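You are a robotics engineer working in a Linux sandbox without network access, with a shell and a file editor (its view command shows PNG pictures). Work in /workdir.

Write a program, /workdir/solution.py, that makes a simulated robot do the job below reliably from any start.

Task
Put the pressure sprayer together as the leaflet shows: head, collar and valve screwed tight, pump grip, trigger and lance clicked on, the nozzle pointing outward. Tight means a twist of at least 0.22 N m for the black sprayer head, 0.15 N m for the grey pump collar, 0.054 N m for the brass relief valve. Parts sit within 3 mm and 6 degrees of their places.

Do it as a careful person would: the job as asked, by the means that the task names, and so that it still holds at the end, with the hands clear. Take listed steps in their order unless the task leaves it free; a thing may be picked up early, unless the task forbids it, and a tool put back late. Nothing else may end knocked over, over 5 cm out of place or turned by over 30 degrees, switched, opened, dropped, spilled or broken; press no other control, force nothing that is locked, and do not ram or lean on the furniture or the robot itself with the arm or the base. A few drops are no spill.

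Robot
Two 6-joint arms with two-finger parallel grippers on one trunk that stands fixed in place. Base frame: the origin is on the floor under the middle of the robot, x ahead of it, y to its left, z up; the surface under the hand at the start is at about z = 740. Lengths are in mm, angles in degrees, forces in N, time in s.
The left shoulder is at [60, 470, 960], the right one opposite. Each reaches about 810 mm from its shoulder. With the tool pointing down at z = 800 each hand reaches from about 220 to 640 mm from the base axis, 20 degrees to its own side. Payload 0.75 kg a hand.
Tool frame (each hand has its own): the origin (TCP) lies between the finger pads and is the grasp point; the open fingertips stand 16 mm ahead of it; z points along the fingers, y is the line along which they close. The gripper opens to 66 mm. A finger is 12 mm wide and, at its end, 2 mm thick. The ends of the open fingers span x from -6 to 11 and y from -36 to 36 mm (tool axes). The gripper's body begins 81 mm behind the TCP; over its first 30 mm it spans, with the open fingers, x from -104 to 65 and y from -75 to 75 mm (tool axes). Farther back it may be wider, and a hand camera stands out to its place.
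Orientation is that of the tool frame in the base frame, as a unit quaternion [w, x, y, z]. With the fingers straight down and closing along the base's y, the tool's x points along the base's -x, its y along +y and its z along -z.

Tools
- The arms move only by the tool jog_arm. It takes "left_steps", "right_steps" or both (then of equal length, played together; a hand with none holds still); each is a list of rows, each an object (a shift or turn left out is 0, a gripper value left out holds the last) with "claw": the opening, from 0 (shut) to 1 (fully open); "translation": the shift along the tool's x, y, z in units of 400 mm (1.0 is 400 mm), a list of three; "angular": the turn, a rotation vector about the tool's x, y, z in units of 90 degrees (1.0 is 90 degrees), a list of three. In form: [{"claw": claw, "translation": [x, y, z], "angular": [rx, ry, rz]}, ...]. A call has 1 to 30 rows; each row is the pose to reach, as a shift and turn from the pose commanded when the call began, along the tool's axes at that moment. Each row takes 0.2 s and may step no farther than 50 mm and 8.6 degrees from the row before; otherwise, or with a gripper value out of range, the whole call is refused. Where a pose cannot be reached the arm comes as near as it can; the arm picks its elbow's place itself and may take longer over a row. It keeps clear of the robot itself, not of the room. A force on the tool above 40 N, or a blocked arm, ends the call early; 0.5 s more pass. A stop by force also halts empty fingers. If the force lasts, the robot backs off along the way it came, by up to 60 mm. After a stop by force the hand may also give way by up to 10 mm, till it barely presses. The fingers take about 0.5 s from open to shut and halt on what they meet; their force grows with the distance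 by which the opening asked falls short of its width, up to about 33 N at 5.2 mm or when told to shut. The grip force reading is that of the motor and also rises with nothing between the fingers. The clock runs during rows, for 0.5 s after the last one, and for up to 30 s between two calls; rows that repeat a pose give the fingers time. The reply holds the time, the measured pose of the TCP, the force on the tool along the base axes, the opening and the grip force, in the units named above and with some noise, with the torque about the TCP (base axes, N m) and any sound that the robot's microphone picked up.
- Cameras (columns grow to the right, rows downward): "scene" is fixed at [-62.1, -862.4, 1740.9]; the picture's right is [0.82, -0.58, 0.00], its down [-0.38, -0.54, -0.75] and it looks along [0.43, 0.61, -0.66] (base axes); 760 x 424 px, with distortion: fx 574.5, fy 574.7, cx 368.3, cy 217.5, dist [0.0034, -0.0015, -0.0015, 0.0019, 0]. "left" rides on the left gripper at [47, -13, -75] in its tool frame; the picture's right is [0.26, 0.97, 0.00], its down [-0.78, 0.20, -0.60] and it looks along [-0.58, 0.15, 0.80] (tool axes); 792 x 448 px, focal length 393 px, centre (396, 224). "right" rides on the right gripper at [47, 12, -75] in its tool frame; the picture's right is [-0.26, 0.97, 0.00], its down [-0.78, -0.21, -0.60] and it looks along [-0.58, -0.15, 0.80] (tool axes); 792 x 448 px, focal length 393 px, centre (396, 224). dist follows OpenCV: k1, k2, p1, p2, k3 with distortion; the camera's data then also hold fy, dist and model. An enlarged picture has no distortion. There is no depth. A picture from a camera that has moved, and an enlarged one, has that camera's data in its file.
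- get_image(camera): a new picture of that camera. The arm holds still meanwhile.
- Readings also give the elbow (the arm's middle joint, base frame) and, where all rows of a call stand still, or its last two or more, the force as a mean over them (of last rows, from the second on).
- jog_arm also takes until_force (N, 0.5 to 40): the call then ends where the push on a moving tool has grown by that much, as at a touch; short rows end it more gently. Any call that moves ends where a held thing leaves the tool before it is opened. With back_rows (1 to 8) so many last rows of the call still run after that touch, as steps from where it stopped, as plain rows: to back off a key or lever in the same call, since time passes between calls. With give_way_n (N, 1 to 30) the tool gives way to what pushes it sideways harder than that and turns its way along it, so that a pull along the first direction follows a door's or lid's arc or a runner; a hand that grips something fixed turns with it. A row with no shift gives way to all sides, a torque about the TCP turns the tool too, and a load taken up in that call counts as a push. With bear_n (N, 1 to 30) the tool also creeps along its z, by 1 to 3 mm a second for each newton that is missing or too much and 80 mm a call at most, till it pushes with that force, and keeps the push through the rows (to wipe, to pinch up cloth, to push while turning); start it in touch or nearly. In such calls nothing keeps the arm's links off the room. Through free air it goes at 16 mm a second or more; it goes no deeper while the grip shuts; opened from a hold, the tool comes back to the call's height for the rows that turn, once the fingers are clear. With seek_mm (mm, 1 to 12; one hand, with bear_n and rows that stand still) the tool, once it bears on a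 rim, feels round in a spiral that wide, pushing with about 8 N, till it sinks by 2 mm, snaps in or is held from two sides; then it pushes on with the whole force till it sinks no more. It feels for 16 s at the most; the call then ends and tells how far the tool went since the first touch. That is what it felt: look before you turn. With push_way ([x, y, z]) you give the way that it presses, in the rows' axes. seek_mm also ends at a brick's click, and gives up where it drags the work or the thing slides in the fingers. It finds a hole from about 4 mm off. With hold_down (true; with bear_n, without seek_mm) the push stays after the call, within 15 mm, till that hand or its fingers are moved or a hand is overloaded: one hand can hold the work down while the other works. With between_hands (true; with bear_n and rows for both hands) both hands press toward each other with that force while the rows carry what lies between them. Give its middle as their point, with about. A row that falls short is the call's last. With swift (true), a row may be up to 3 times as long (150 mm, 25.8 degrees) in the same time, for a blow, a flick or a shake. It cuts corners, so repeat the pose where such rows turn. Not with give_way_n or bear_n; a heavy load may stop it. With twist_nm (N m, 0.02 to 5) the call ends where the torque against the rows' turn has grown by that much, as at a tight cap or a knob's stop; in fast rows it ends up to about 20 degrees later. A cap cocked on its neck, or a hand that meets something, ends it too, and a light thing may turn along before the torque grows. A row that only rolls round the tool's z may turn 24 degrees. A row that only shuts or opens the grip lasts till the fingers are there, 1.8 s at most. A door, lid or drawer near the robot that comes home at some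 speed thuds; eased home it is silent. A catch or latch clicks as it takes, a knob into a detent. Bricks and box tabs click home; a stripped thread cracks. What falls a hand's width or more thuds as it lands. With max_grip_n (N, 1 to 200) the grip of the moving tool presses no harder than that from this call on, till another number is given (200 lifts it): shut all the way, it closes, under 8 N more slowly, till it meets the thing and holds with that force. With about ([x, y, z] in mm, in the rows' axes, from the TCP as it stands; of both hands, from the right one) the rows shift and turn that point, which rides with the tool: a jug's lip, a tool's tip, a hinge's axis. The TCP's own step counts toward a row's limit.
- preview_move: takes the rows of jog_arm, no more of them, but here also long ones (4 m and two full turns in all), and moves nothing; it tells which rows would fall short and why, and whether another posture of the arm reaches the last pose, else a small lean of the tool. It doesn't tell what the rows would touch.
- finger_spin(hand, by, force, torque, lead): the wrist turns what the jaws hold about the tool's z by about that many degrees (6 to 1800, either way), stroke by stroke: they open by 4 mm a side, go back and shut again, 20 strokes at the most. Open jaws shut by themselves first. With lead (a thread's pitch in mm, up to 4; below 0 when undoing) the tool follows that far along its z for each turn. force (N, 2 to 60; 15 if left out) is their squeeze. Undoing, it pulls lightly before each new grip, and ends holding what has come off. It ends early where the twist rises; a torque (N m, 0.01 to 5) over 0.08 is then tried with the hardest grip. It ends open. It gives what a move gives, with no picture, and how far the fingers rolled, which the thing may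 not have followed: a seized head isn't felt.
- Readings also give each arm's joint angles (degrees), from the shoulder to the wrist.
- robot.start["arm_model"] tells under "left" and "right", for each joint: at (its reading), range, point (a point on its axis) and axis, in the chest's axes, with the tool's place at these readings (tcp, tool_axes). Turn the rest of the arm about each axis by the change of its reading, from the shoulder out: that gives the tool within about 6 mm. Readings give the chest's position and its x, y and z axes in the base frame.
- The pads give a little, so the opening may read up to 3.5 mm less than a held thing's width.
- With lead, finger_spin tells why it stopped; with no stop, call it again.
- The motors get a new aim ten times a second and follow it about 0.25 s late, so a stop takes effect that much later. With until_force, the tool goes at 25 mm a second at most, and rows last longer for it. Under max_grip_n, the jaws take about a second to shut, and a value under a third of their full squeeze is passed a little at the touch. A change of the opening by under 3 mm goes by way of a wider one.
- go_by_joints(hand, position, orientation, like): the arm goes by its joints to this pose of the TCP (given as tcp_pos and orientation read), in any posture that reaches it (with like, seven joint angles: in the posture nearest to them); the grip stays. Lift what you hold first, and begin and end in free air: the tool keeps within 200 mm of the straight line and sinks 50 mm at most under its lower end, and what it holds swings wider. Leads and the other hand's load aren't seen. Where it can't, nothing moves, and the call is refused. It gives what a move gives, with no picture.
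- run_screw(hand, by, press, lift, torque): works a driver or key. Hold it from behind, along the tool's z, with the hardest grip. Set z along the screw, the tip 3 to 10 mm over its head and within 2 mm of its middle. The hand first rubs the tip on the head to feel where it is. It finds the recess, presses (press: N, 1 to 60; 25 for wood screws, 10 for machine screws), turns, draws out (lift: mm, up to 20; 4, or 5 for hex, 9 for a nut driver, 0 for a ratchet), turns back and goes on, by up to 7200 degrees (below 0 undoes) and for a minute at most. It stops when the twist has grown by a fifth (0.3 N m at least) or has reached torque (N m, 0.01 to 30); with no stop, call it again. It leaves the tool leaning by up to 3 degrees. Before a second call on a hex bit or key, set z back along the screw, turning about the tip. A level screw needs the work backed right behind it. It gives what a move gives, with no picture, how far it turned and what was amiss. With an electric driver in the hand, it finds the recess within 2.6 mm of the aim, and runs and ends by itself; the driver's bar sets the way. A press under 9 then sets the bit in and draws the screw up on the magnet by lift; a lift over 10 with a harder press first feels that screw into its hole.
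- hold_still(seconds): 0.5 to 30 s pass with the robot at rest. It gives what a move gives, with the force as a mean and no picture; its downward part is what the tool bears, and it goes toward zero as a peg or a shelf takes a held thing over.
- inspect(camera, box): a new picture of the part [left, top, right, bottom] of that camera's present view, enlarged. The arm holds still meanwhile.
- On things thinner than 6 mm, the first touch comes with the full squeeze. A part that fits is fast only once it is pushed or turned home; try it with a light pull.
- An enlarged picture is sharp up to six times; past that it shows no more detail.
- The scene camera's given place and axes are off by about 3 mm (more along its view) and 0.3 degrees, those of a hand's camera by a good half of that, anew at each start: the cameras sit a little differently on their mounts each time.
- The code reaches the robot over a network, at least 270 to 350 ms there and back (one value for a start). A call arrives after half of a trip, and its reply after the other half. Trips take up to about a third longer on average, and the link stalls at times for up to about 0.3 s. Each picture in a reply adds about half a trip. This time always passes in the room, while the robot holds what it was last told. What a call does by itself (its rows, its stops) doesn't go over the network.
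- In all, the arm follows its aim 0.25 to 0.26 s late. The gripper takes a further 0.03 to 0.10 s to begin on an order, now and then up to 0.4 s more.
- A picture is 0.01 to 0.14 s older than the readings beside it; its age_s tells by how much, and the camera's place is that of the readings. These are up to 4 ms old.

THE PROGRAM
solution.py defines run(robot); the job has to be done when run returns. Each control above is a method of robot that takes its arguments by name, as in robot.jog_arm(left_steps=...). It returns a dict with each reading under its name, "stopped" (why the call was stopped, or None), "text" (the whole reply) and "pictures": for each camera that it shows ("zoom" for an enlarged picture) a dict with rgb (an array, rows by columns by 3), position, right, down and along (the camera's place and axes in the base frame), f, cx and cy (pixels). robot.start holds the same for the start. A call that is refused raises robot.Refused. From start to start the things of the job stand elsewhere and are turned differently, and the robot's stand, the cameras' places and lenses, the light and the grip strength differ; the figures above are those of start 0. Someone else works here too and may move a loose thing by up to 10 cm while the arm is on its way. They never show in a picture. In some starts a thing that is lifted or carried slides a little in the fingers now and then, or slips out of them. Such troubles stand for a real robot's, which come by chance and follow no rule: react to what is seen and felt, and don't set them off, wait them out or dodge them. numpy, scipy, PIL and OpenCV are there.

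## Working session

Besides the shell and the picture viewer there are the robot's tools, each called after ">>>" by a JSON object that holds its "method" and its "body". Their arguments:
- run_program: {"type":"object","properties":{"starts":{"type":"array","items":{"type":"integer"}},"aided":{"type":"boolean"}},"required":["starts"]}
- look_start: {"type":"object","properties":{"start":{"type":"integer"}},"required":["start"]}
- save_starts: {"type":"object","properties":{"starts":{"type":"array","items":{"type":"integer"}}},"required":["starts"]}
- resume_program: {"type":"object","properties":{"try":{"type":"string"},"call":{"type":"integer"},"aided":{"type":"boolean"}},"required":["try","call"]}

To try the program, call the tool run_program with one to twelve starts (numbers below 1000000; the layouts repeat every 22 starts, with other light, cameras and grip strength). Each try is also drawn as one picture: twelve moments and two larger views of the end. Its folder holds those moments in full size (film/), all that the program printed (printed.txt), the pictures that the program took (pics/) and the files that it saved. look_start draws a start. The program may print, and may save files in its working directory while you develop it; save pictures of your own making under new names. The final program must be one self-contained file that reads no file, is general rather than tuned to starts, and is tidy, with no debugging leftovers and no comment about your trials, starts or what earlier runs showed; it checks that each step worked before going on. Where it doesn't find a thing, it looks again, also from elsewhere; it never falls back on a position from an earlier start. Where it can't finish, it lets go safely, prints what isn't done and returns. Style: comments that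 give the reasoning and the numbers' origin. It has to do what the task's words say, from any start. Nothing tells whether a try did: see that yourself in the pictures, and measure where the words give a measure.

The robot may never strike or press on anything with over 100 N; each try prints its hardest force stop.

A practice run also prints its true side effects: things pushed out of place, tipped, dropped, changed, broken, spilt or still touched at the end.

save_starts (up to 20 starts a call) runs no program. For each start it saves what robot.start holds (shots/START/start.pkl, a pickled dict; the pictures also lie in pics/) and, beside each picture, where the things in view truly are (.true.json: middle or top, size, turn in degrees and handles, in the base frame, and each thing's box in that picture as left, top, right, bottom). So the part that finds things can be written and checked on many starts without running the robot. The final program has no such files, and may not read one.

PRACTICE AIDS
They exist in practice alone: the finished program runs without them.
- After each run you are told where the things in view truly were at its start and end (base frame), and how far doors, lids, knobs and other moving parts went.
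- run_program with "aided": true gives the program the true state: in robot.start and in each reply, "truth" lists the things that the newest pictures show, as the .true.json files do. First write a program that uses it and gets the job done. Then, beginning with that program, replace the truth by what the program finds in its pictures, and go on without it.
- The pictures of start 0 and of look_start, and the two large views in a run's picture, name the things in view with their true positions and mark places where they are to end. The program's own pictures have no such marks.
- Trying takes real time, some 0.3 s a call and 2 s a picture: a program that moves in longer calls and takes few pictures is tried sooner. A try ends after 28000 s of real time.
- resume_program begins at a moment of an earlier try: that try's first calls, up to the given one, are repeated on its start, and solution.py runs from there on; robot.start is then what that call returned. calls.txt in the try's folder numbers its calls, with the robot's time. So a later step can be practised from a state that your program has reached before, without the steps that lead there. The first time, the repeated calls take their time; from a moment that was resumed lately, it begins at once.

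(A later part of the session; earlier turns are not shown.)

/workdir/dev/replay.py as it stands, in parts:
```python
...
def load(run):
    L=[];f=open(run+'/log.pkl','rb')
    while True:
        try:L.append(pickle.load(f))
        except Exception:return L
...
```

View /workdir/v/a.png

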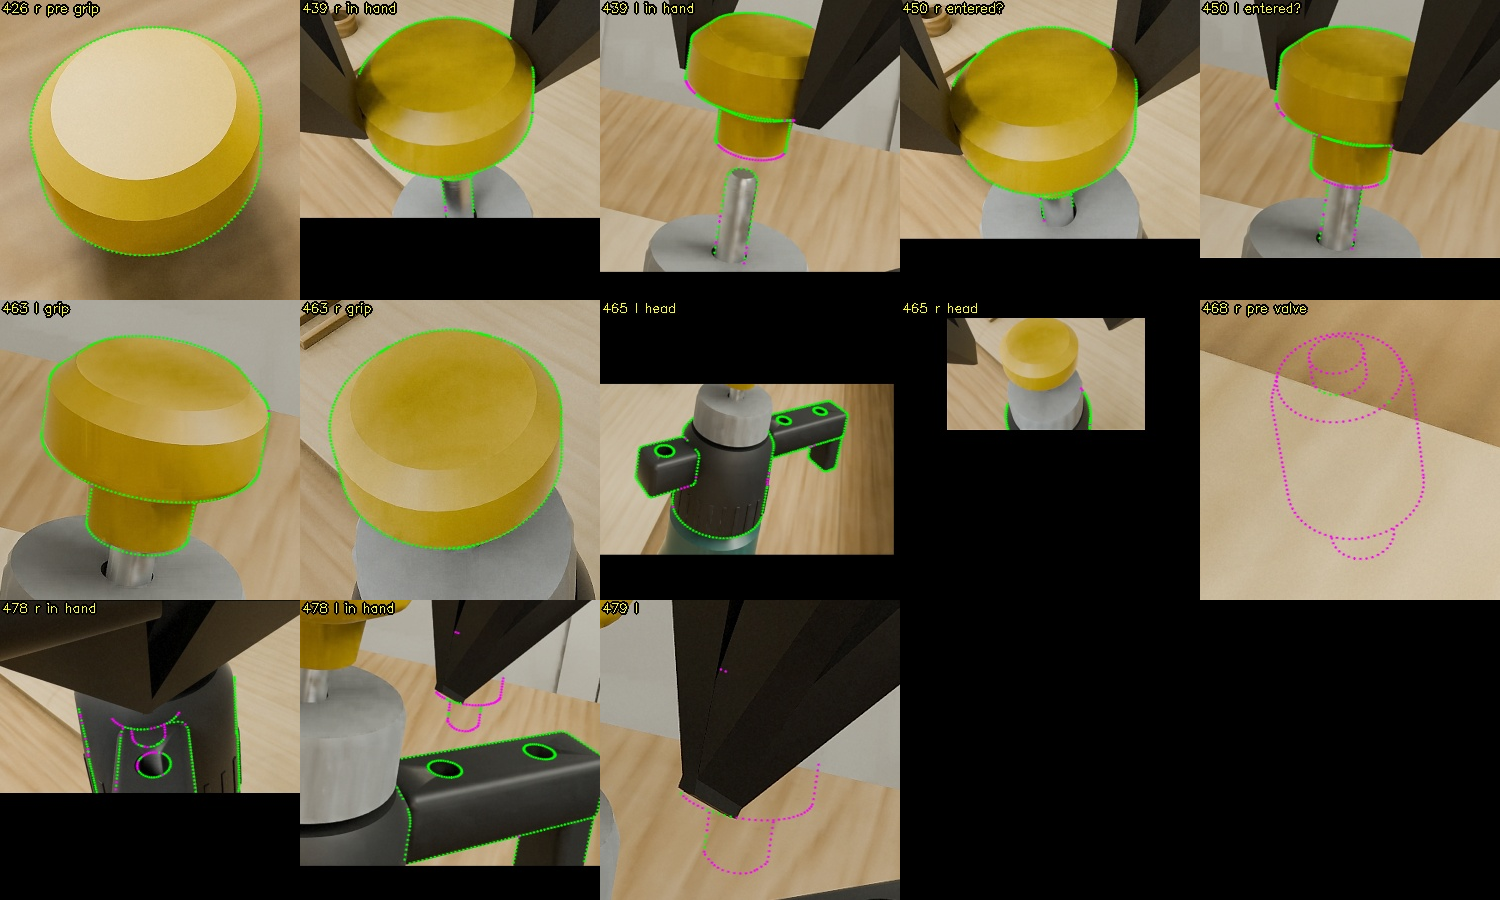

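```bash
cd /workdir; cat > /tmp/t.py <<'E'
from replay import *
for run in ['016','018','021','022','023','025','027','028','029','030']:
    L=load('runs/%s_start23'%run);last=None
    for i,(n,k,r) in enumerate(L):
        for t in r.get('truth') or []:
            if 'valve' in t['name']:
                now=(t['centre'],t['yaw'],t['tilt'],t['foot_top_z'])
                if now!=last:print(run,i,r.get('t'),now)
                last=now;lt=r.get('t')
    if last:print('   last',lt)
E
./py /tmp/t.py
```

```text
016 0 0.0 ([478.0, -359.0, 761.0], -57.0, 0, [749.0, 774.0])
   last 213.3
018 0 180.2 ([478.0, -359.0, 761.0], -57.0, 0, [749.0, 774.0])
   last None
021 0 208.3 ([478.0, -359.0, 761.0], -57.0, 0, [749.0, 774.0])
   last None
022 0 262.3 ([478.0, -359.0, 761.0], -57.0, 0, [749.0, 774.0])
   last 347.0
023 0 342.8 ([478.0, -359.0, 761.0], -57.0, 0, [749.0, 774.0])
   last None
025 0 355.2 ([478.0, -359.0, 761.0], -57.0, 0, [749.0, 774.0])
   last None
027 0 454.7 ([478.0, -359.0, 761.0], -57.0, 0, [749.0, 774.0])
   last 514.0
028 0 508.6 ([478.0, -359.0, 761.0], -57.0, 0, [749.0, 774.0])
   last None
029 0 606.9 ([478.0, -359.0, 761.0], -57.0, 0, [749.0, 774.0])
   last None
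030 0 749.3 ([478.0, -359.0, 761.0], -57.0, 0, [749.0, 774.0])
030 44 834.3 ([522.0, -294.0, 761.0], -9.0, 180, [749.0, 774.0])
030 45 None ([526.0, -288.0, 761.0], -8.0, 180, [749.0, 774.0])
   last None
```

View /workdir/runs/030_start23/film.png

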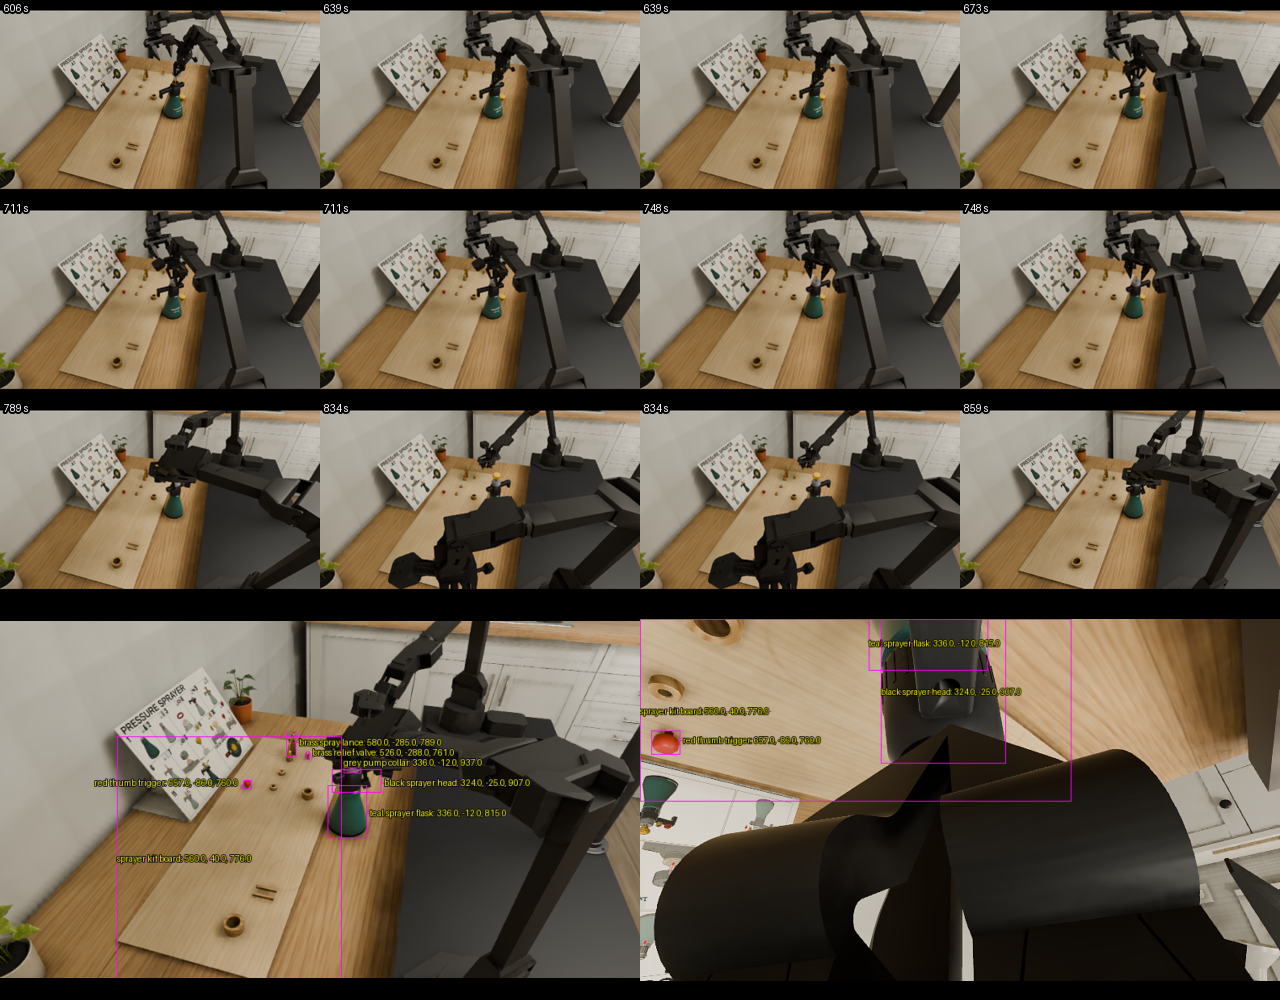

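```bash
cd /workdir && ls && wc -l src/* dev/*.py
```

```text
__pycache__
build
cache
dev
layouts.txt
pics
py
runs
shots
solution.py
src
start0
v
   129 src/10_geometry.py
   200 src/20_solids.py
   104 src/25_parts.py
   230 src/30_arm.py
   239 src/40_camera.py
   148 src/50_fitting.py
   193 src/55_finding.py
   131 src/60_pilot.py
    93 src/65_grasps.py
    19 dev/a1.py
    26 dev/a2.py
     5 dev/a3.py
     8 dev/a4.py
    96 dev/base.py
  1467 dev/core.py
    20 dev/gt.py
    81 dev/hook.py
    11 dev/jl.py
   107 dev/lab.py
    18 dev/mont.py
    40 dev/refine.py
    88 dev/replay.py
    76 dev/sfm.py
    19 dev/shapes0.py
    30 dev/stiff.py
    17 dev/t_find.py
    35 dev/x1.py
    19 dev/x2.py
    12 dev/x3.py
    19 dev/x4.py
    10 dev/x5.py
    15 dev/x6.py
  3705 total
```

```bash
cd /workdir && cat src/10_geometry.py src/20_solids.py src/25_parts.py
```

```text
"""Puts the pressure sprayer together."""
import itertools

import cv2
import numpy as np
from scipy.spatial import ConvexHull
from scipy.spatial.transform import Rotation

TABLE_Z, BOARD_THICKNESS = 740.0, 9.0
UP = np.array([0.0, 0.0, 1.0])
SIDES = ("left", "right")


class Trouble(Exception):
    """A step did not work; the message says what was seen or felt."""


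# --------------------------------------------------------------------------------------
# Poses: 4 x 4 matrices in mm. A twist is a rotation vector (rad) and a shift (mm).
# --------------------------------------------------------------------------------------

def pose(rotation=None, position=(0, 0, 0)):
    result = np.eye(4)
    if rotation is not None:
        result[:3, :3] = rotation
    result[:3, 3] = position
    return result


def shift(x=0.0, y=0.0, z=0.0):
    return pose(position=(x, y, z))


def inverse(frame):
    return pose(frame[:3, :3].T, -frame[:3, :3].T @ frame[:3, 3])


def carry(frame, points):
    """Points given in a frame, expressed in that frame's parent."""
    return np.asarray(points, float) @ frame[:3, :3].T + frame[:3, 3]


def turn(vector):
    return Rotation.from_rotvec(vector).as_matrix()


def turn_vector(rotation):
    return Rotation.from_matrix(rotation).as_rotvec()


def turn_x(angle):
    c, s = np.cos(angle), np.sin(angle)
    return np.array([[1, 0, 0], [0, c, -s], [0, s, c]])


def turn_y(angle):
    c, s = np.cos(angle), np.sin(angle)
    return np.array([[c, 0, s], [0, 1, 0], [-s, 0, c]])


def turn_z(angle):
    c, s = np.cos(angle), np.sin(angle)
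    return np.array([[c, -s, 0], [s, c, 0], [0, 0, 1]])


def spin(degrees):
    return pose(turn_z(np.radians(degrees)))


def twist_pose(twist):
    return pose(turn(twist[:3]), twist[3:6])


def pose_twist(frame):
    return np.r_[turn_vector(frame[:3, :3]), frame[:3, 3]]


def spread(degrees, mm):
    """Standard deviations of a twist; each argument is one number or one for each axis."""
    return np.r_[np.radians(degrees) * np.ones(3), mm * np.ones(3)]


def norm(vectors):
    return np.linalg.norm(vectors, axis=-1)


def unit(vectors):
    return vectors / np.maximum(norm(vectors), 1e-12)[..., None]


def wrap(degrees):
    return (degrees + 180) % 360 - 180


def angle_between(a, b):
    return np.degrees(np.arccos(np.clip(np.dot(a, b), -1, 1)))


def swing(a, b):
    """The smallest rotation that takes the unit vector a to b."""
    axis = np.cross(a, b)
    if norm(axis) < 1e-9:
        axis = np.cross(a, np.roll(a, 1) + [0.3, 0.2, 0.1])
    return turn(unit(axis) * np.radians(angle_between(a, b)))


def heading(vector):
    return np.degrees(np.arctan2(vector[1], vector[0]))


def blend(a, b, share):
    rotation = a[:3, :3] @ turn(share * turn_vector(a[:3, :3].T @ b[:3, :3]))
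    return pose(rotation, a[:3, 3] + share * (b[:3, 3] - a[:3, 3]))


def tool_axes(azimuth, pitch, roll=0.0):
    """The tool heads along `azimuth`, `pitch` below level; at roll 0 its camera hangs below."""
    azimuth, pitch, roll = np.radians([azimuth, pitch, roll])
    return turn_z(azimuth) @ turn_y(pitch + np.pi / 2) @ turn_z(roll)


def nearest_point(origins, directions):
    """The point closest to several rays, and how well the rays cross (0 = parallel)."""
    across = np.eye(3) - directions[:, :, None] * directions[:, None, :]
    total = across.sum(0) + 1e-9 * np.eye(3)
    point = np.linalg.solve(total, np.einsum("nij,nj->i", across, origins))
    return point, np.linalg.eigvalsh(total)[0]


# --------------------------------------------------------------------------------------
# Solids. Each tells its distance from points, which points it hides from an eye, and the
# edges that the eye sees on it: rows of point, tangent and outward normal (0 on a crease).
# --------------------------------------------------------------------------------------

SKIN = 0.03     # edge points stand this far off their solid, so that it doesn't hide them


def spaced(length, step):
    """Evenly spaced shares of a length, about `step` apart."""
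    count = max(1, round(length / step))
    return (np.arange(count)[:, None] + 0.5) / count


def edge_rows(points, tangent, outward):
    return np.stack(np.broadcast_arrays(points, tangent, outward), axis=1)


class Lathe:
    """A turned solid; the outline runs anticlockwise round its section, as (radius, height)."""

    def __init__(self, *outline):
        self.corners = np.array(outline, float)
        self.sides = np.roll(self.corners, -1, axis=0) - self.corners
        self.normals = unit(self.sides[:, ::-1] * [1, -1])
        self.real = (self.corners[:, 0] > 0) | (self.sides[:, 0] != 0)     # the axis is no surface

    def distance(self, points):
        offset = np.c_[norm(points[:, :2]), points[:, 2]][:, None] - self.corners
        share = np.clip((offset * self.sides).sum(2) / (self.sides ** 2).sum(1), 0, 1)
        gap = norm(offset - share[..., None] * self.sides)[:, self.real].min(1)
        spans = (offset[..., 1] > 0) != (offset[..., 1] > self.sides[:, 1])
        crossings = spans & ((offset * self.normals).sum(2) * self.normals[:, 0] < 0)
        return np.where(crossings.sum(1) % 2, -gap, gap)

    def hides(self, points, eye):
        """Each side is part of the cone a r + b z = c; a ray meets it where a quadratic is zero."""
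        corners, sides, normals = self.corners[self.real], self.sides[self.real], self.normals[self.real]
        (a, b), ray = normals.T, eye - points
        flat = [(u[:, :2] * v[:, :2]).sum(1, keepdims=True) for u, v in ((ray, ray), (ray, points), (points, points))]
        rest, climb = (normals * corners).sum(1) - b * points[:, 2:], b * ray[:, 2:]
        square, half = a * a * flat[0] - climb ** 2, a * a * flat[1] + climb * rest
        root = half ** 2 * (1 + 1e-12) - square * (a * a * flat[2] - rest ** 2)
        with np.errstate(invalid="ignore", divide="ignore"):
            t = (np.array([-1, 1])[:, None, None] * np.sqrt(root) - half) / square
            radius = np.sqrt(abs(flat[0] * t * t + 2 * flat[1] * t + flat[2])) - corners[:, 0]
            height = points[:, 2:] + t * ray[:, 2:] - corners[:, 1]
            share = (radius * sides[:, 0] + height * sides[:, 1]) / (sides ** 2).sum(1)
            met = (t > 0) & (t < 1) & (share >= 0) & (share <= 1) & (abs(a * radius + b * height) < 0.01)
        return met.any(axis=(0, 2))

    @staticmethod
    def circle(radius, step):
        angle = 2 * np.pi * spaced(2 * np.pi * radius, step)
        return np.c_[np.cos(angle), np.sin(angle), 0 * angle]

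    def surface(self, step):
        spots = [corner + share * side for corner, side in zip(self.corners[self.real], self.sides[self.real])
                 for share in np.linspace(0, 1, int(norm(side) / step) + 1, endpoint=False)]
        return np.vstack([self.circle(radius, step) * radius + UP * height for radius, height in spots])

    def edges(self, eye, step):
        rows = [np.zeros((0, 3, 3))]
        for corner, side, normal, before in zip(self.corners, self.sides, self.normals, np.roll(self.normals, 1, 0)):
            bend = np.degrees(np.arctan2(before[0] * normal[1] - before[1] * normal[0], before @ normal))
            if corner[0] > 0:
                radial = self.circle(corner[0], step)
                points = radial * corner[0] + UP * corner[1]
                faces = [radial * n[0] + UP * n[1] for n in (before, normal)]
                facing = sum(((eye - points) * face).sum(1) > 0 for face in faces)
                outline, crease = (facing == 1) & (bend > 0), (facing == 2) & (abs(bend) > 60)
                outward = unit(faces[0] + faces[1])
                rows.append(edge_rows(points + SKIN * outward, np.cross(UP, radial),
                                      outward * outline[:, None])[outline | crease])
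            # The two lines along which the view grazes this side.
            needed, possible = normal @ corner - normal[1] * eye[2], normal[0] * norm(eye[:2])
            if abs(needed) < possible:
                spots = corner + spaced(norm(side), step) * side + SKIN * normal
                for angle in np.arctan2(eye[1], eye[0]) + np.array([-1, 1]) * np.arccos(needed / possible):
                    plane = np.array([[np.cos(angle), np.sin(angle), 0], UP])
                    rows.append(edge_rows(spots @ plane, unit(side) @ plane, normal @ plane))
        return np.vstack(rows)


class Hull:
    """The convex solid round some points."""

    def __init__(self, points):
        hull = ConvexHull(points)
        self.planes = np.unique(hull.equations.round(6), axis=0)
        face, corner = np.nonzero(hull.neighbors > np.arange(hull.nsimplex)[:, None])
        faces = hull.equations[np.c_[face, hull.neighbors[face, corner]], :3]
        ends = hull.points[hull.simplices[face[:, None], (corner[:, None] + [1, 2]) % 3]]
        flatness = (faces[:, 0] * faces[:, 1]).sum(1)
        real = flatness < 0.9999
        self.faces, self.ends, self.sharp = faces[real], ends[real], flatness[real] < 0.5

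    def distance(self, points):
        """Exact beside a face, and too small (so on the safe side) beyond an edge."""
        return (points @ self.planes[:, :3].T + self.planes[:, 3]).max(1)

    def hides(self, points, eye, margin=0.0):
        height = points @ self.planes[:, :3].T + self.planes[:, 3] - margin
        climb = (eye - points) @ self.planes[:, :3].T + 1e-12
        t = -height / climb
        return np.where(climb < 0, t, 0).max(1, initial=0) < np.where(climb > 0, t, 1).min(1, initial=1)

    def surface(self, step):
        points = np.vstack([a + spaced(norm(b - a), step) * (b - a) for a, b in self.ends] + list(self.ends))
        return points[np.unique((2 * points / step).round(), axis=0, return_index=True)[1]]

    def edges(self, eye, step):
        facing = (np.einsum("nij,nj->ni", self.faces, eye - self.ends[:, 0]) > 0).sum(1)
        long = norm(self.ends[:, 1] - self.ends[:, 0]) > step / 2
        rows = [np.zeros((0, 3, 3))]
        for i in np.flatnonzero(long & ((facing == 1) | (facing == 2) & self.sharp)):
            (a, b), outward = self.ends[i], unit(self.faces[i].sum(0))
            rows.append(edge_rows(a + spaced(norm(b - a), step) * (b - a) + SKIN * outward, unit(b - a),
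                                  outward * (facing[i] == 1)))
        return np.vstack(rows)


class Mouth:
    """The rim of an upright hole in some other solid: an edge to see, and nothing more."""

    def __init__(self, middle, radius):
        self.middle, self.radius = middle + SKIN * UP, radius

    def distance(self, points):
        return norm(points - self.middle)

    def hides(self, points, eye):
        return np.zeros(len(points), bool)

    def surface(self, step):
        return self.middle[None]

    def edges(self, eye, step):
        radial = Lathe.circle(self.radius, step / 2)
        return edge_rows(self.middle + self.radius * radial, np.cross(UP, radial), 0.0)


class Placed:
    """A solid set into a frame."""

    def __init__(self, solid, frame):
        self.solid, self.frame, self.back = solid, frame, inverse(frame)

    def distance(self, points):
        return self.solid.distance(carry(self.back, points))

    def hides(self, points, eye, **options):
        return self.solid.hides(carry(self.back, points), carry(self.back, eye), **options)

    def surface(self, step):
        return carry(self.frame, self.solid.surface(step))

    def edges(self, eye, step):
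        rows = self.solid.edges(carry(self.back, eye), step) @ self.frame[:3, :3].T
        rows[:, 0] += self.frame[:3, 3]
        return rows


class Union:
    """Several solids as one."""

    def __init__(self, *solids):
        self.solids = solids

    def distance(self, points):
        return np.min([solid.distance(points) for solid in self.solids], axis=0)

    def hides(self, points, eye, **options):
        return np.any([solid.hides(points, eye, **options) for solid in self.solids], axis=0)

    def surface(self, step):
        return np.vstack([solid.surface(step) for solid in self.solids])

    def edges(self, eye, step):
        return np.vstack([solid.edges(eye, step) for solid in self.solids])


def block(x, y, z, rounding=0.0):
    """A box between the given limits, its edges rounded."""
    corners = np.array(list(itertools.product(*[(low + rounding, high - rounding) for low, high in (x, y, z)])))
    ways = unit(np.array(list(itertools.product((-1.0, 0.0, 1.0), repeat=3))))
    return Hull((corners[:, None] + rounding * ways).reshape(-1, 3))


def tube(start, end, radius):
    way = np.subtract(end, start)
    solid = Lathe((0, 0), (radius, 0), (radius, norm(way)), (0, norm(way)))
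    return Placed(solid, pose(swing(UP, unit(way)), start))


def loft(*sections):
    """The convex solid through rectangles, each given as z, x from, x to, y from, y to."""
    return Hull([(x, y, z) for z, *limits in sections for x in limits[:2] for y in limits[2:]])


# --------------------------------------------------------------------------------------
# The things on the table
# --------------------------------------------------------------------------------------

class Thing:
    """A rigid thing. `local` is its pose in the base frame or, while an arm holds it, in the tool's."""

    def __init__(self, name, shape, colour=None, turned=True):
        self.name, self.shape, self.colour = name, shape, colour
        self.turned = turned        # looks the same all round its axis
        self.local = self.arm = None
        self.skin = shape.surface(6.0)
        self.middle = (self.skin.min(0) + self.skin.max(0)) / 2
        self.radius = norm(self.skin - self.middle).max()

    @property
    def pose(self):
        return self.local if self.arm is None else self.arm.tool @ self.local

    @property
    def centre(self):
        return carry(self.pose, self.middle)

    def pose_in(self, view):
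        return self.local if self.arm is None else view.tools[self.arm.side] @ self.local

    def probes(self):
        """Some points in the thing, and some in the air close round it."""
        points = np.random.default_rng(0).uniform(self.skin.min(0) - 10, self.skin.max(0) + 10, (4000, 3))
        around = Hull(self.skin).distance(points)
        return points[self.shape.distance(points) < 0][:150], points[(around > 3) & (around < 10)][:150]

    def rests(self):
        """The poses in which the thing can rest on z = 0, with its middle over the origin."""
        tilts = np.radians(np.arange(-180, 180, 2))
        heights = np.array([((self.skin.mean(0) - self.skin) @ turn_x(tilt)[2]).max() for tilt in tilts])
        for tilt in tilts[heights <= np.min([np.roll(heights, by) for by in range(-3, 4)], axis=0)]:
            if tilt <= 0 or not self.turned:
                for yaw in [0] if self.turned and abs(np.sin(tilt)) < 0.1 else range(0, 360, 15):
                    frame = spin(yaw) @ pose(turn_x(tilt)) @ shift(*-self.middle)
                    yield shift(z=-carry(frame, self.skin)[:, 2].min()) @ frame


def cup(x, y, radius, height, bore):
    outline = (0, 0), (radius, 0), (radius, height), (bore, height), (bore, 0.1), (0, 0.1)
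    return Placed(Lathe(*outline), shift(x, y))


# Where the handle and the short arm of the head have their holes (x), and their top (z).
VALVE_HOLE, TRIGGER_HOLE, LANCE_HOLE, DECK = -40.3, -70.3, 40.8, 46.0


def make_parts():
    """The parts in the leaflet's order. Sizes were measured in enlarged pictures; each frame
    stands at the part's foot with z along its axis, x towards the lance's side."""
    nozzle = Placed(Lathe((0, 0), (5.6, 0), (6.5, 10), (2.7, 18), (0, 18)), pose(turn_y(np.radians(76)), (40, 0, 65.7)))
    bends = [(0, 0, 35), (0, 0, 48.4), (3.2, 0, 54.6), (8.8, 0, 57.5), (40.5, 0, 65.9)]
    return [
        Thing("flask", colour="teal", shape=Lathe(
            (0, 0), (52, 0), (52, 9.8), (51.8, 9.8), (51.8, 16.7), (39.3, 64), (26.9, 106), (26.9, 128),
            (21.2, 133), (21.2, 149), (20.4, 150), (18.3, 150), (18.3, 10), (0, 10))),
        Thing("strainer", colour="pale", shape=Lathe(
            (0, 0), (16.8, 0), (16.8, 85), (21, 85), (21, 88), (16, 88), (16, 94.5), (15, 96), (14, 96), (14, 3), (0, 3))),
        Thing("seal", colour="red", shape=Lathe((17.2, 0), (21.2, 0), (21.2, 4.2), (17.2, 4.2))),
        Thing("head", colour="black", turned=False, shape=Union(
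            Lathe((22, 0), (26.4, 0), (26.4, 19), (26, 21), (26, 43.5), (21.9, 50), (16.5, 50), (16.5, 60.5),
                  (14, 62), (14, 28), (22, 28)),
            block((-87.6, -24), (-9.3, 9.3), (28.3, DECK), 2), block((24, 51.8), (-9.3, 9.3), (26.3, DECK), 2),
            block((-87.3, -76.3), (-8.7, 8.7), (4.5, 33), 2),
            Mouth((VALVE_HOLE, 0, DECK), 4.1), Mouth((TRIGGER_HOLE, 0, DECK), 4.1), Mouth((LANCE_HOLE, 0, DECK), 4.9))),
        Thing("barrel", colour="yellow", shape=Lathe(
            (0, 0), (10.4, 0), (12.6, 3), (12.6, 115), (16.1, 115), (16.1, 118), (11, 118), (11, 4), (0, 4))),
        Thing("rod", colour="pale", shape=Lathe(
            (0, 0), (8, 0), (10, 4), (10, 12.5), (4, 16), (4, 140.5), (3, 142), (0, 142))),
        Thing("collar", colour="pale", shape=Lathe(
            (17.5, 0), (21.2, 0), (21.2, 14.8), (20.2, 17), (4.5, 17), (4.5, 14), (17.5, 14))),
        Thing("grip", colour="yellow", shape=Lathe(
            (4.3, 0), (9, 0), (9, 10.5), (19, 15.6), (19, 25.3), (14.3, 30), (0, 30), (0, 12), (4.3, 12))),
        Thing("valve", colour="yellow", shape=Lathe(
            (0, 0), (2.7, 0), (3.7, 1), (3.7, 9), (7.9, 9), (7.9, 22.4), (7, 25), (3, 25), (3, 28), (0, 28))),
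        Thing("trigger", colour="red", shape=Lathe(
            (0, 0), (2.6, 0), (3.6, 1), (3.6, 9), (9.2, 9), (10.3, 11), (10.3, 20), (7.8, 23), (0, 23))),
        Thing("lance", colour="yellow", turned=False, shape=Union(
            Lathe((0, 0), (3.5, 0), (4.5, 1), (4.5, 14), (7.8, 14), (7.8, 33.7), (4.8, 36), (0, 36)),
            nozzle, *[tube(start, end, 3.1) for start, end in zip(bends, bends[1:])])),
    ]


# The three parts that come in holders of the board, in its frame.
HOLDERS = {"seal": shift(-90, 230, 8), "rod": shift(-90, -130, 0), "lance": shift(20, -300, 2) @ spin(-90)}


def make_fixtures():
    """What belongs to the board, in the frame of the middle of its top (x away from the robot)."""
    return [
        Thing("board", block((-160, 160), (-420, 420), (-BOARD_THICKNESS, 0)), turned=False),
        Thing("rails", Union(*[block((-115, -65), (y - 3, y + 3), (0, 8)) for y in (219, 241)])),
        Thing("barrel cup", cup(-60, 330, 19, 23, 13.5)), Thing("rod cup", cup(-90, -130, 17.3, 21, 11.2)),
        Thing("valve cup", cup(20, -140, 11.5, 10, 5)), Thing("trigger cup", cup(20, -220, 11.5, 10, 5)),
        Thing("lance cup", Union(cup(20, -300, 12, 16, 5.5), block((9, 31), (-338.5, -329.5), (0, 62)))),
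        Thing("leaflet", loft((-9, 172, 400, -395, 55), (260, 340, 400, -395, 55))),
    ]
```

```bash
cd /workdir && cat src/30_arm.py
```

```text
# --------------------------------------------------------------------------------------
# The arms
# --------------------------------------------------------------------------------------

# Link lengths as robot.start["arm_model"] gives them; the upper arm is 300 long with a 60 crank.
UPPER_ARM, CRANK, FOREARM, HAND = np.hypot(300, 60), np.arctan2(60, 300), 300.0, 200.0
FULL_OPENING = 66.0
ROW_MM, ROW_DEGREES, ROWS_PER_CALL = 45.0, 8.0, 30      # a little inside jog_arm's limits
STICTION = np.radians([0.3, 0.6, 0.5, 0.1, 0.1, 0.15])  # how far a joint's aim must lead before it moves
SAG = np.radians([0, 1.0, 0.5, 0, 0, 0])                 # how far the joints hang below their aim

# The hand in the tool frame, measured in pictures taken by the other hand. A finger's y counts
# from its tip's inner face.
FINGER = Union(loft((16, 0, 10.5, 0, 2), (0, -7, 13, 1, 9), (-33, -21, 19, 3.4, 22), (-50, -29, 20, 4.6, 28),
                    (-73, -21, 21, 6, 28)),
               loft((-36, 0, 21, 3.6, 23), (-44, 0, 27, 4.2, 26), (-54, 0, 28, 5, 28), (-66, 0, 21, 6, 28)))
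PALM = Union(block((-40, 30), (-77, 77), (-100, -73)), block((-40, 30), (-40, 40), (-230, -100)),
             block((-115, -40), (-30, 30), (-138, -90)), block((30, 65), (-28, 28), (-100, -68)))
LIMB = block((-30, 30), (-35, 35), (-20, 320))
FINGER_SKIN, PALM_SKIN = FINGER.surface(20), PALM.surface(40)


def finger_frames(width):
    return [np.diag([1.0, side, 1, 1]) @ shift(y=width / 2) for side in (1, -1)]


class Link:
    """Passes calls to the robot and keeps the newest readings."""

    def __init__(self, robot):
        self.robot = robot
        self.readings = robot.start

    def call(self, name, **arguments):
        reply = getattr(self.robot, name)(**arguments)
        if "left_tcp_pos" in reply:
            self.readings = reply
        return reply


class Arm:
    """One arm. `joints` are always the motors' angles; poses are true ones unless named read.

    What is read differs from the truth by `errors`: an offset in each joint, a twist of the
    camera on its mount and a twist of the arm's foot. They are measured at every start.
    """

    def __init__(self, link, side):
        self.link, self.side = link, side
        start = link.readings
        model = start["arm_model"][side]
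        self.shoulder = np.add(model["point"][1], start["chest position"])
        self.limits = np.radians(np.delete(model["range"], 2, axis=0))
        self.errors = np.zeros(18)
        self.opening = FULL_OPENING
        self.slack = np.zeros(6)                # where each joint's aim lies in its friction band
        self.load = None                        # the part held
        axes = Rotation.from_matrix(np.transpose(model["tool_axes"])).as_matrix()
        self.aim = pose(axes, start[side + "_tcp_pos"])     # rows count from this commanded pose
        # The camera's mount as the task gives it; the two hands mirror each other.
        mirror = 1 if side == "left" else -1
        right, along = unit(np.array([[0.255 * mirror, 0.967, 0], [-0.576, 0.152 * mirror, 0.803]]))
        axes = Rotation.from_matrix(np.c_[right, np.cross(along, right), along]).as_matrix()
        self.mount = pose(axes, [47.07, -12.42 * mirror, -75.44])
        # A picture's camera data differ from the tool's reading by a steady bias.
        given, read = camera_frame(start["pictures"][side]), self.aim @ self.mount
        self.picture_bias = (read[:3, :3] @ given[:3, :3].T, read[:3, 3] - given[:3, 3])

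    def chain(self, joints):
        """Elbow, wrist and tool pose of the ideal arm."""
        waist = turn_z(joints[0])
        elbow = self.shoulder + waist @ turn_y(joints[1] + CRANK)[:, 2] * UPPER_ARM
        forearm = waist @ turn_y(joints[1] + joints[2] - np.pi / 2)
        wrist = elbow + forearm[:, 0] * FOREARM
        axes = forearm @ turn_x(joints[3]) @ turn_y(joints[4] + np.pi / 2) @ turn_z(joints[5])
        return elbow, wrist, pose(axes, wrist + axes[:, 2] * HAND)

    def solve(self, tool):
        """The ideal arm's joints for a tool pose (elbow up), or None beyond its reach."""
        wrist = tool[:3, 3] - tool[:3, 2] * HAND - self.shoulder
        span = norm(wrist)
        if not 100 < span < UPPER_ARM + FOREARM:
            return None
        rise = np.arcsin(wrist[2] / span)
        upper = np.arccos((UPPER_ARM ** 2 + span ** 2 - FOREARM ** 2) / (2 * UPPER_ARM * span))
        lower = np.arccos((FOREARM ** 2 + span ** 2 - UPPER_ARM ** 2) / (2 * FOREARM * span))
        waist, shoulder = np.arctan2(wrist[1], wrist[0]), np.pi / 2 - rise - upper - CRANK
        m = (turn_z(waist) @ turn_y(lower - rise)).T @ tool[:3, :3]
        return np.array([waist, shoulder, upper + lower + CRANK, np.arctan2(m[1, 2], -m[2, 2]),
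                         np.arccos(np.clip(m[0, 2], -1, 1)), np.arctan2(m[0, 1], -m[0, 0])])

    def foot(self, errors):
        return shift(*self.shoulder) @ twist_pose(errors[12:]) @ shift(*-self.shoulder)

    def tool_at(self, joints, errors=None):
        errors = self.errors if errors is None else errors
        return self.foot(errors) @ self.chain(joints + errors[:6])[2]

    def camera_at(self, joints, errors=None):
        errors = self.errors if errors is None else errors
        return self.tool_at(joints, errors) @ self.mount @ twist_pose(errors[6:12])

    def body(self, joints, width, fingers_only=False):
        """The arm as a solid in the base frame."""
        tool = self.tool_at(joints)
        solids = [Placed(FINGER, tool @ frame) for frame in finger_frames(width)]
        if not fingers_only:
            elbow, wrist, _ = self.chain(joints + self.errors[:6])
            solids += [Placed(PALM, tool)] + [Placed(LIMB, pose(swing(UP, unit(end - start)), start))
                                              for start, end in ((self.shoulder, elbow), (elbow, wrist))]
        return Union(*solids)

    def joints_for(self, tool, spare=0.0):
        """Joints for a true tool pose, or None if it is out of reach.

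        `spare` (degrees) is kept from the limits, the stretched elbow and the straight wrist.
        """
        joints = self.solve(inverse(self.foot(self.errors)) @ tool)
        if joints is None:
            return None
        joints = joints - self.errors[:6]
        low, high = self.limits.T + np.radians(2 + spare) * np.array([[1], [-1]])
        low[2], low[4] = CRANK + np.radians(8 + 2.5 * spare), np.radians(10 + 2 * spare)
        return joints if np.all((low < joints) & (joints < high)) else None

    def reading(self, name):
        return self.link.readings[f"{self.side}_{name}"]

    def read_pose(self):
        """The quaternion is rounded to a tenth of a degree, so the joint angles refine it."""
        signs = [-1, 1, 1, -1, 1, -1] if self.side == "left" else 1
        by_joints = self.chain(np.radians(np.delete(self.reading("joint angles"), 2)) * signs)[2]
        by_quaternion = pose(Rotation.from_quat(np.roll(self.reading("orientation"), -1)).as_matrix())
        return pose(blend(by_joints, by_quaternion, 0.5)[:3, :3], self.reading("tcp_pos"))

    @property
    def joints(self):
        return self.solve(self.read_pose())

    @property
    def tool(self):
        return self.tool_at(self.joints)

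    @property
    def width(self):
        return self.reading("grip_width")

    def picture_joints(self, picture):
        given = camera_frame(picture)
        read = pose(self.picture_bias[0] @ given[:3, :3], given[:3, 3] + self.picture_bias[1])
        return self.solve(read @ inverse(self.mount))

    def go(self, joints):
        """One move by the robot's own planner. It leaves the commanded pose exactly known."""
        aim = self.chain(joints)[2]
        self.link.call("go_by_joints", hand=self.side, position=aim[:3, 3].tolist(),
                       orientation=np.roll(Rotation.from_matrix(aim[:3, :3]).as_quat(), 1).tolist())
        self.aim = aim

    def send(self, aims, **options):
        """Commands these read poses, one row each."""
        for first in range(0, len(aims), ROWS_PER_CALL):
            batch = aims[first:first + ROWS_PER_CALL]
            twists = [pose_twist(inverse(self.aim) @ aim) for aim in batch]
            rows = [{"angular": (twist[:3] / (np.pi / 2)).tolist(),
                     "translation": (twist[3:] / 400).tolist(),
                     "claw": float(self.opening / FULL_OPENING)} for twist in twists]
            reply = self.link.call("jog_arm", **{self.side + "_steps": rows}, **options)
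            self.aim = batch[-1]
            if reply["stopped"]:
                self.aim = self.read_pose()
                raise Trouble(f"the {self.side} arm was stopped: {reply['stopped']}")
        return reply

    def follow(self, waypoints, pace=1.0, rest=0, **options):
        """Leads the aim through joint waypoints at `pace` times the top speed, then rests some rows."""
        aims, previous = [self.aim], self.solve(self.aim)
        for joints in waypoints:
            count = 1
            while True:
                steps = [aims[-1]] + [self.chain(previous + (joints - previous) * (i + 1) / count)[2]
                                      for i in range(count)]
                twists = np.array([pose_twist(inverse(a) @ b) for a, b in zip(steps, steps[1:])])
                excess = max(norm(twists[:, 3:]).max() / ROW_MM,
                             np.degrees(norm(twists[:, :3]).max()) / ROW_DEGREES) / pace
                if excess <= 1:
                    break
                count = int(np.ceil(count * excess))
            aims += steps[1:]
            self.slack, previous = np.clip(self.slack + joints - previous, -STICTION, STICTION), joints
        return self.send(aims[1:] + aims[-1:] * rest, **options)

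    def nudge(self, change, pace=0.3, **options):
        """Turns the joints by `change`; the aim of one that reverses first crosses its friction band."""
        take_up = np.where(change == 0, 0, np.sign(change) * STICTION - self.slack)
        begun = self.solve(self.aim) + take_up
        small = abs(change).max() < np.radians(1)
        return self.follow([begun + change] if small else [begun, begun + change], pace, rest=1, **options)

    def miss(self, target, point, joints):
        """The twist (base axes) that would bring this point of the tool to where `target` has it."""
        tool = self.tool_at(joints)
        return np.r_[turn_vector(target[:3, :3] @ tool[:3, :3].T), carry(target, point) - carry(tool, point)]

    def step_towards(self, target, point, tolerance):
        """Each joint that moves adds scatter, so this takes as few as will do, the wrist's first."""
        joints = self.joints
        miss = self.miss(target, point, joints) / tolerance
        slopes = np.transpose([miss - self.miss(target, point, joints + step) / tolerance for step in 1e-4 * np.eye(6)]) / 1e-4
        for used in ([3], [4], [1], [3, 4], [1, 4], [3, 4, 5], [1, 3, 4, 5], [0, 1, 3, 4, 5], [1, 2, 3, 4, 5], [0, 1, 2, 3, 4, 5]):
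            change = np.zeros(6)
            change[used] = np.linalg.lstsq(slopes[:, used], miss, rcond=None)[0]
            if norm(miss - slopes @ change) < 0.6:
                break
        return change

    def settle(self, target, tolerance, point=(0, 0, 0), tries=25):
        """Brings a point of the tool within `tolerance` (a spread) of the target. Returns what is left, in tolerances."""
        for _ in range(tries):
            left = norm(self.miss(target, point, self.joints) / tolerance)
            if left < 1:
                break
            self.nudge(self.step_towards(target, point, tolerance) * (1.0 if left > 8 else 0.7))
        return norm(self.miss(target, point, self.joints) / tolerance)

    def set_fingers(self, opening, rows=2, **options):
        self.opening = float(np.clip(opening, 0, FULL_OPENING))
        return self.send([self.aim] * rows, **options)
```

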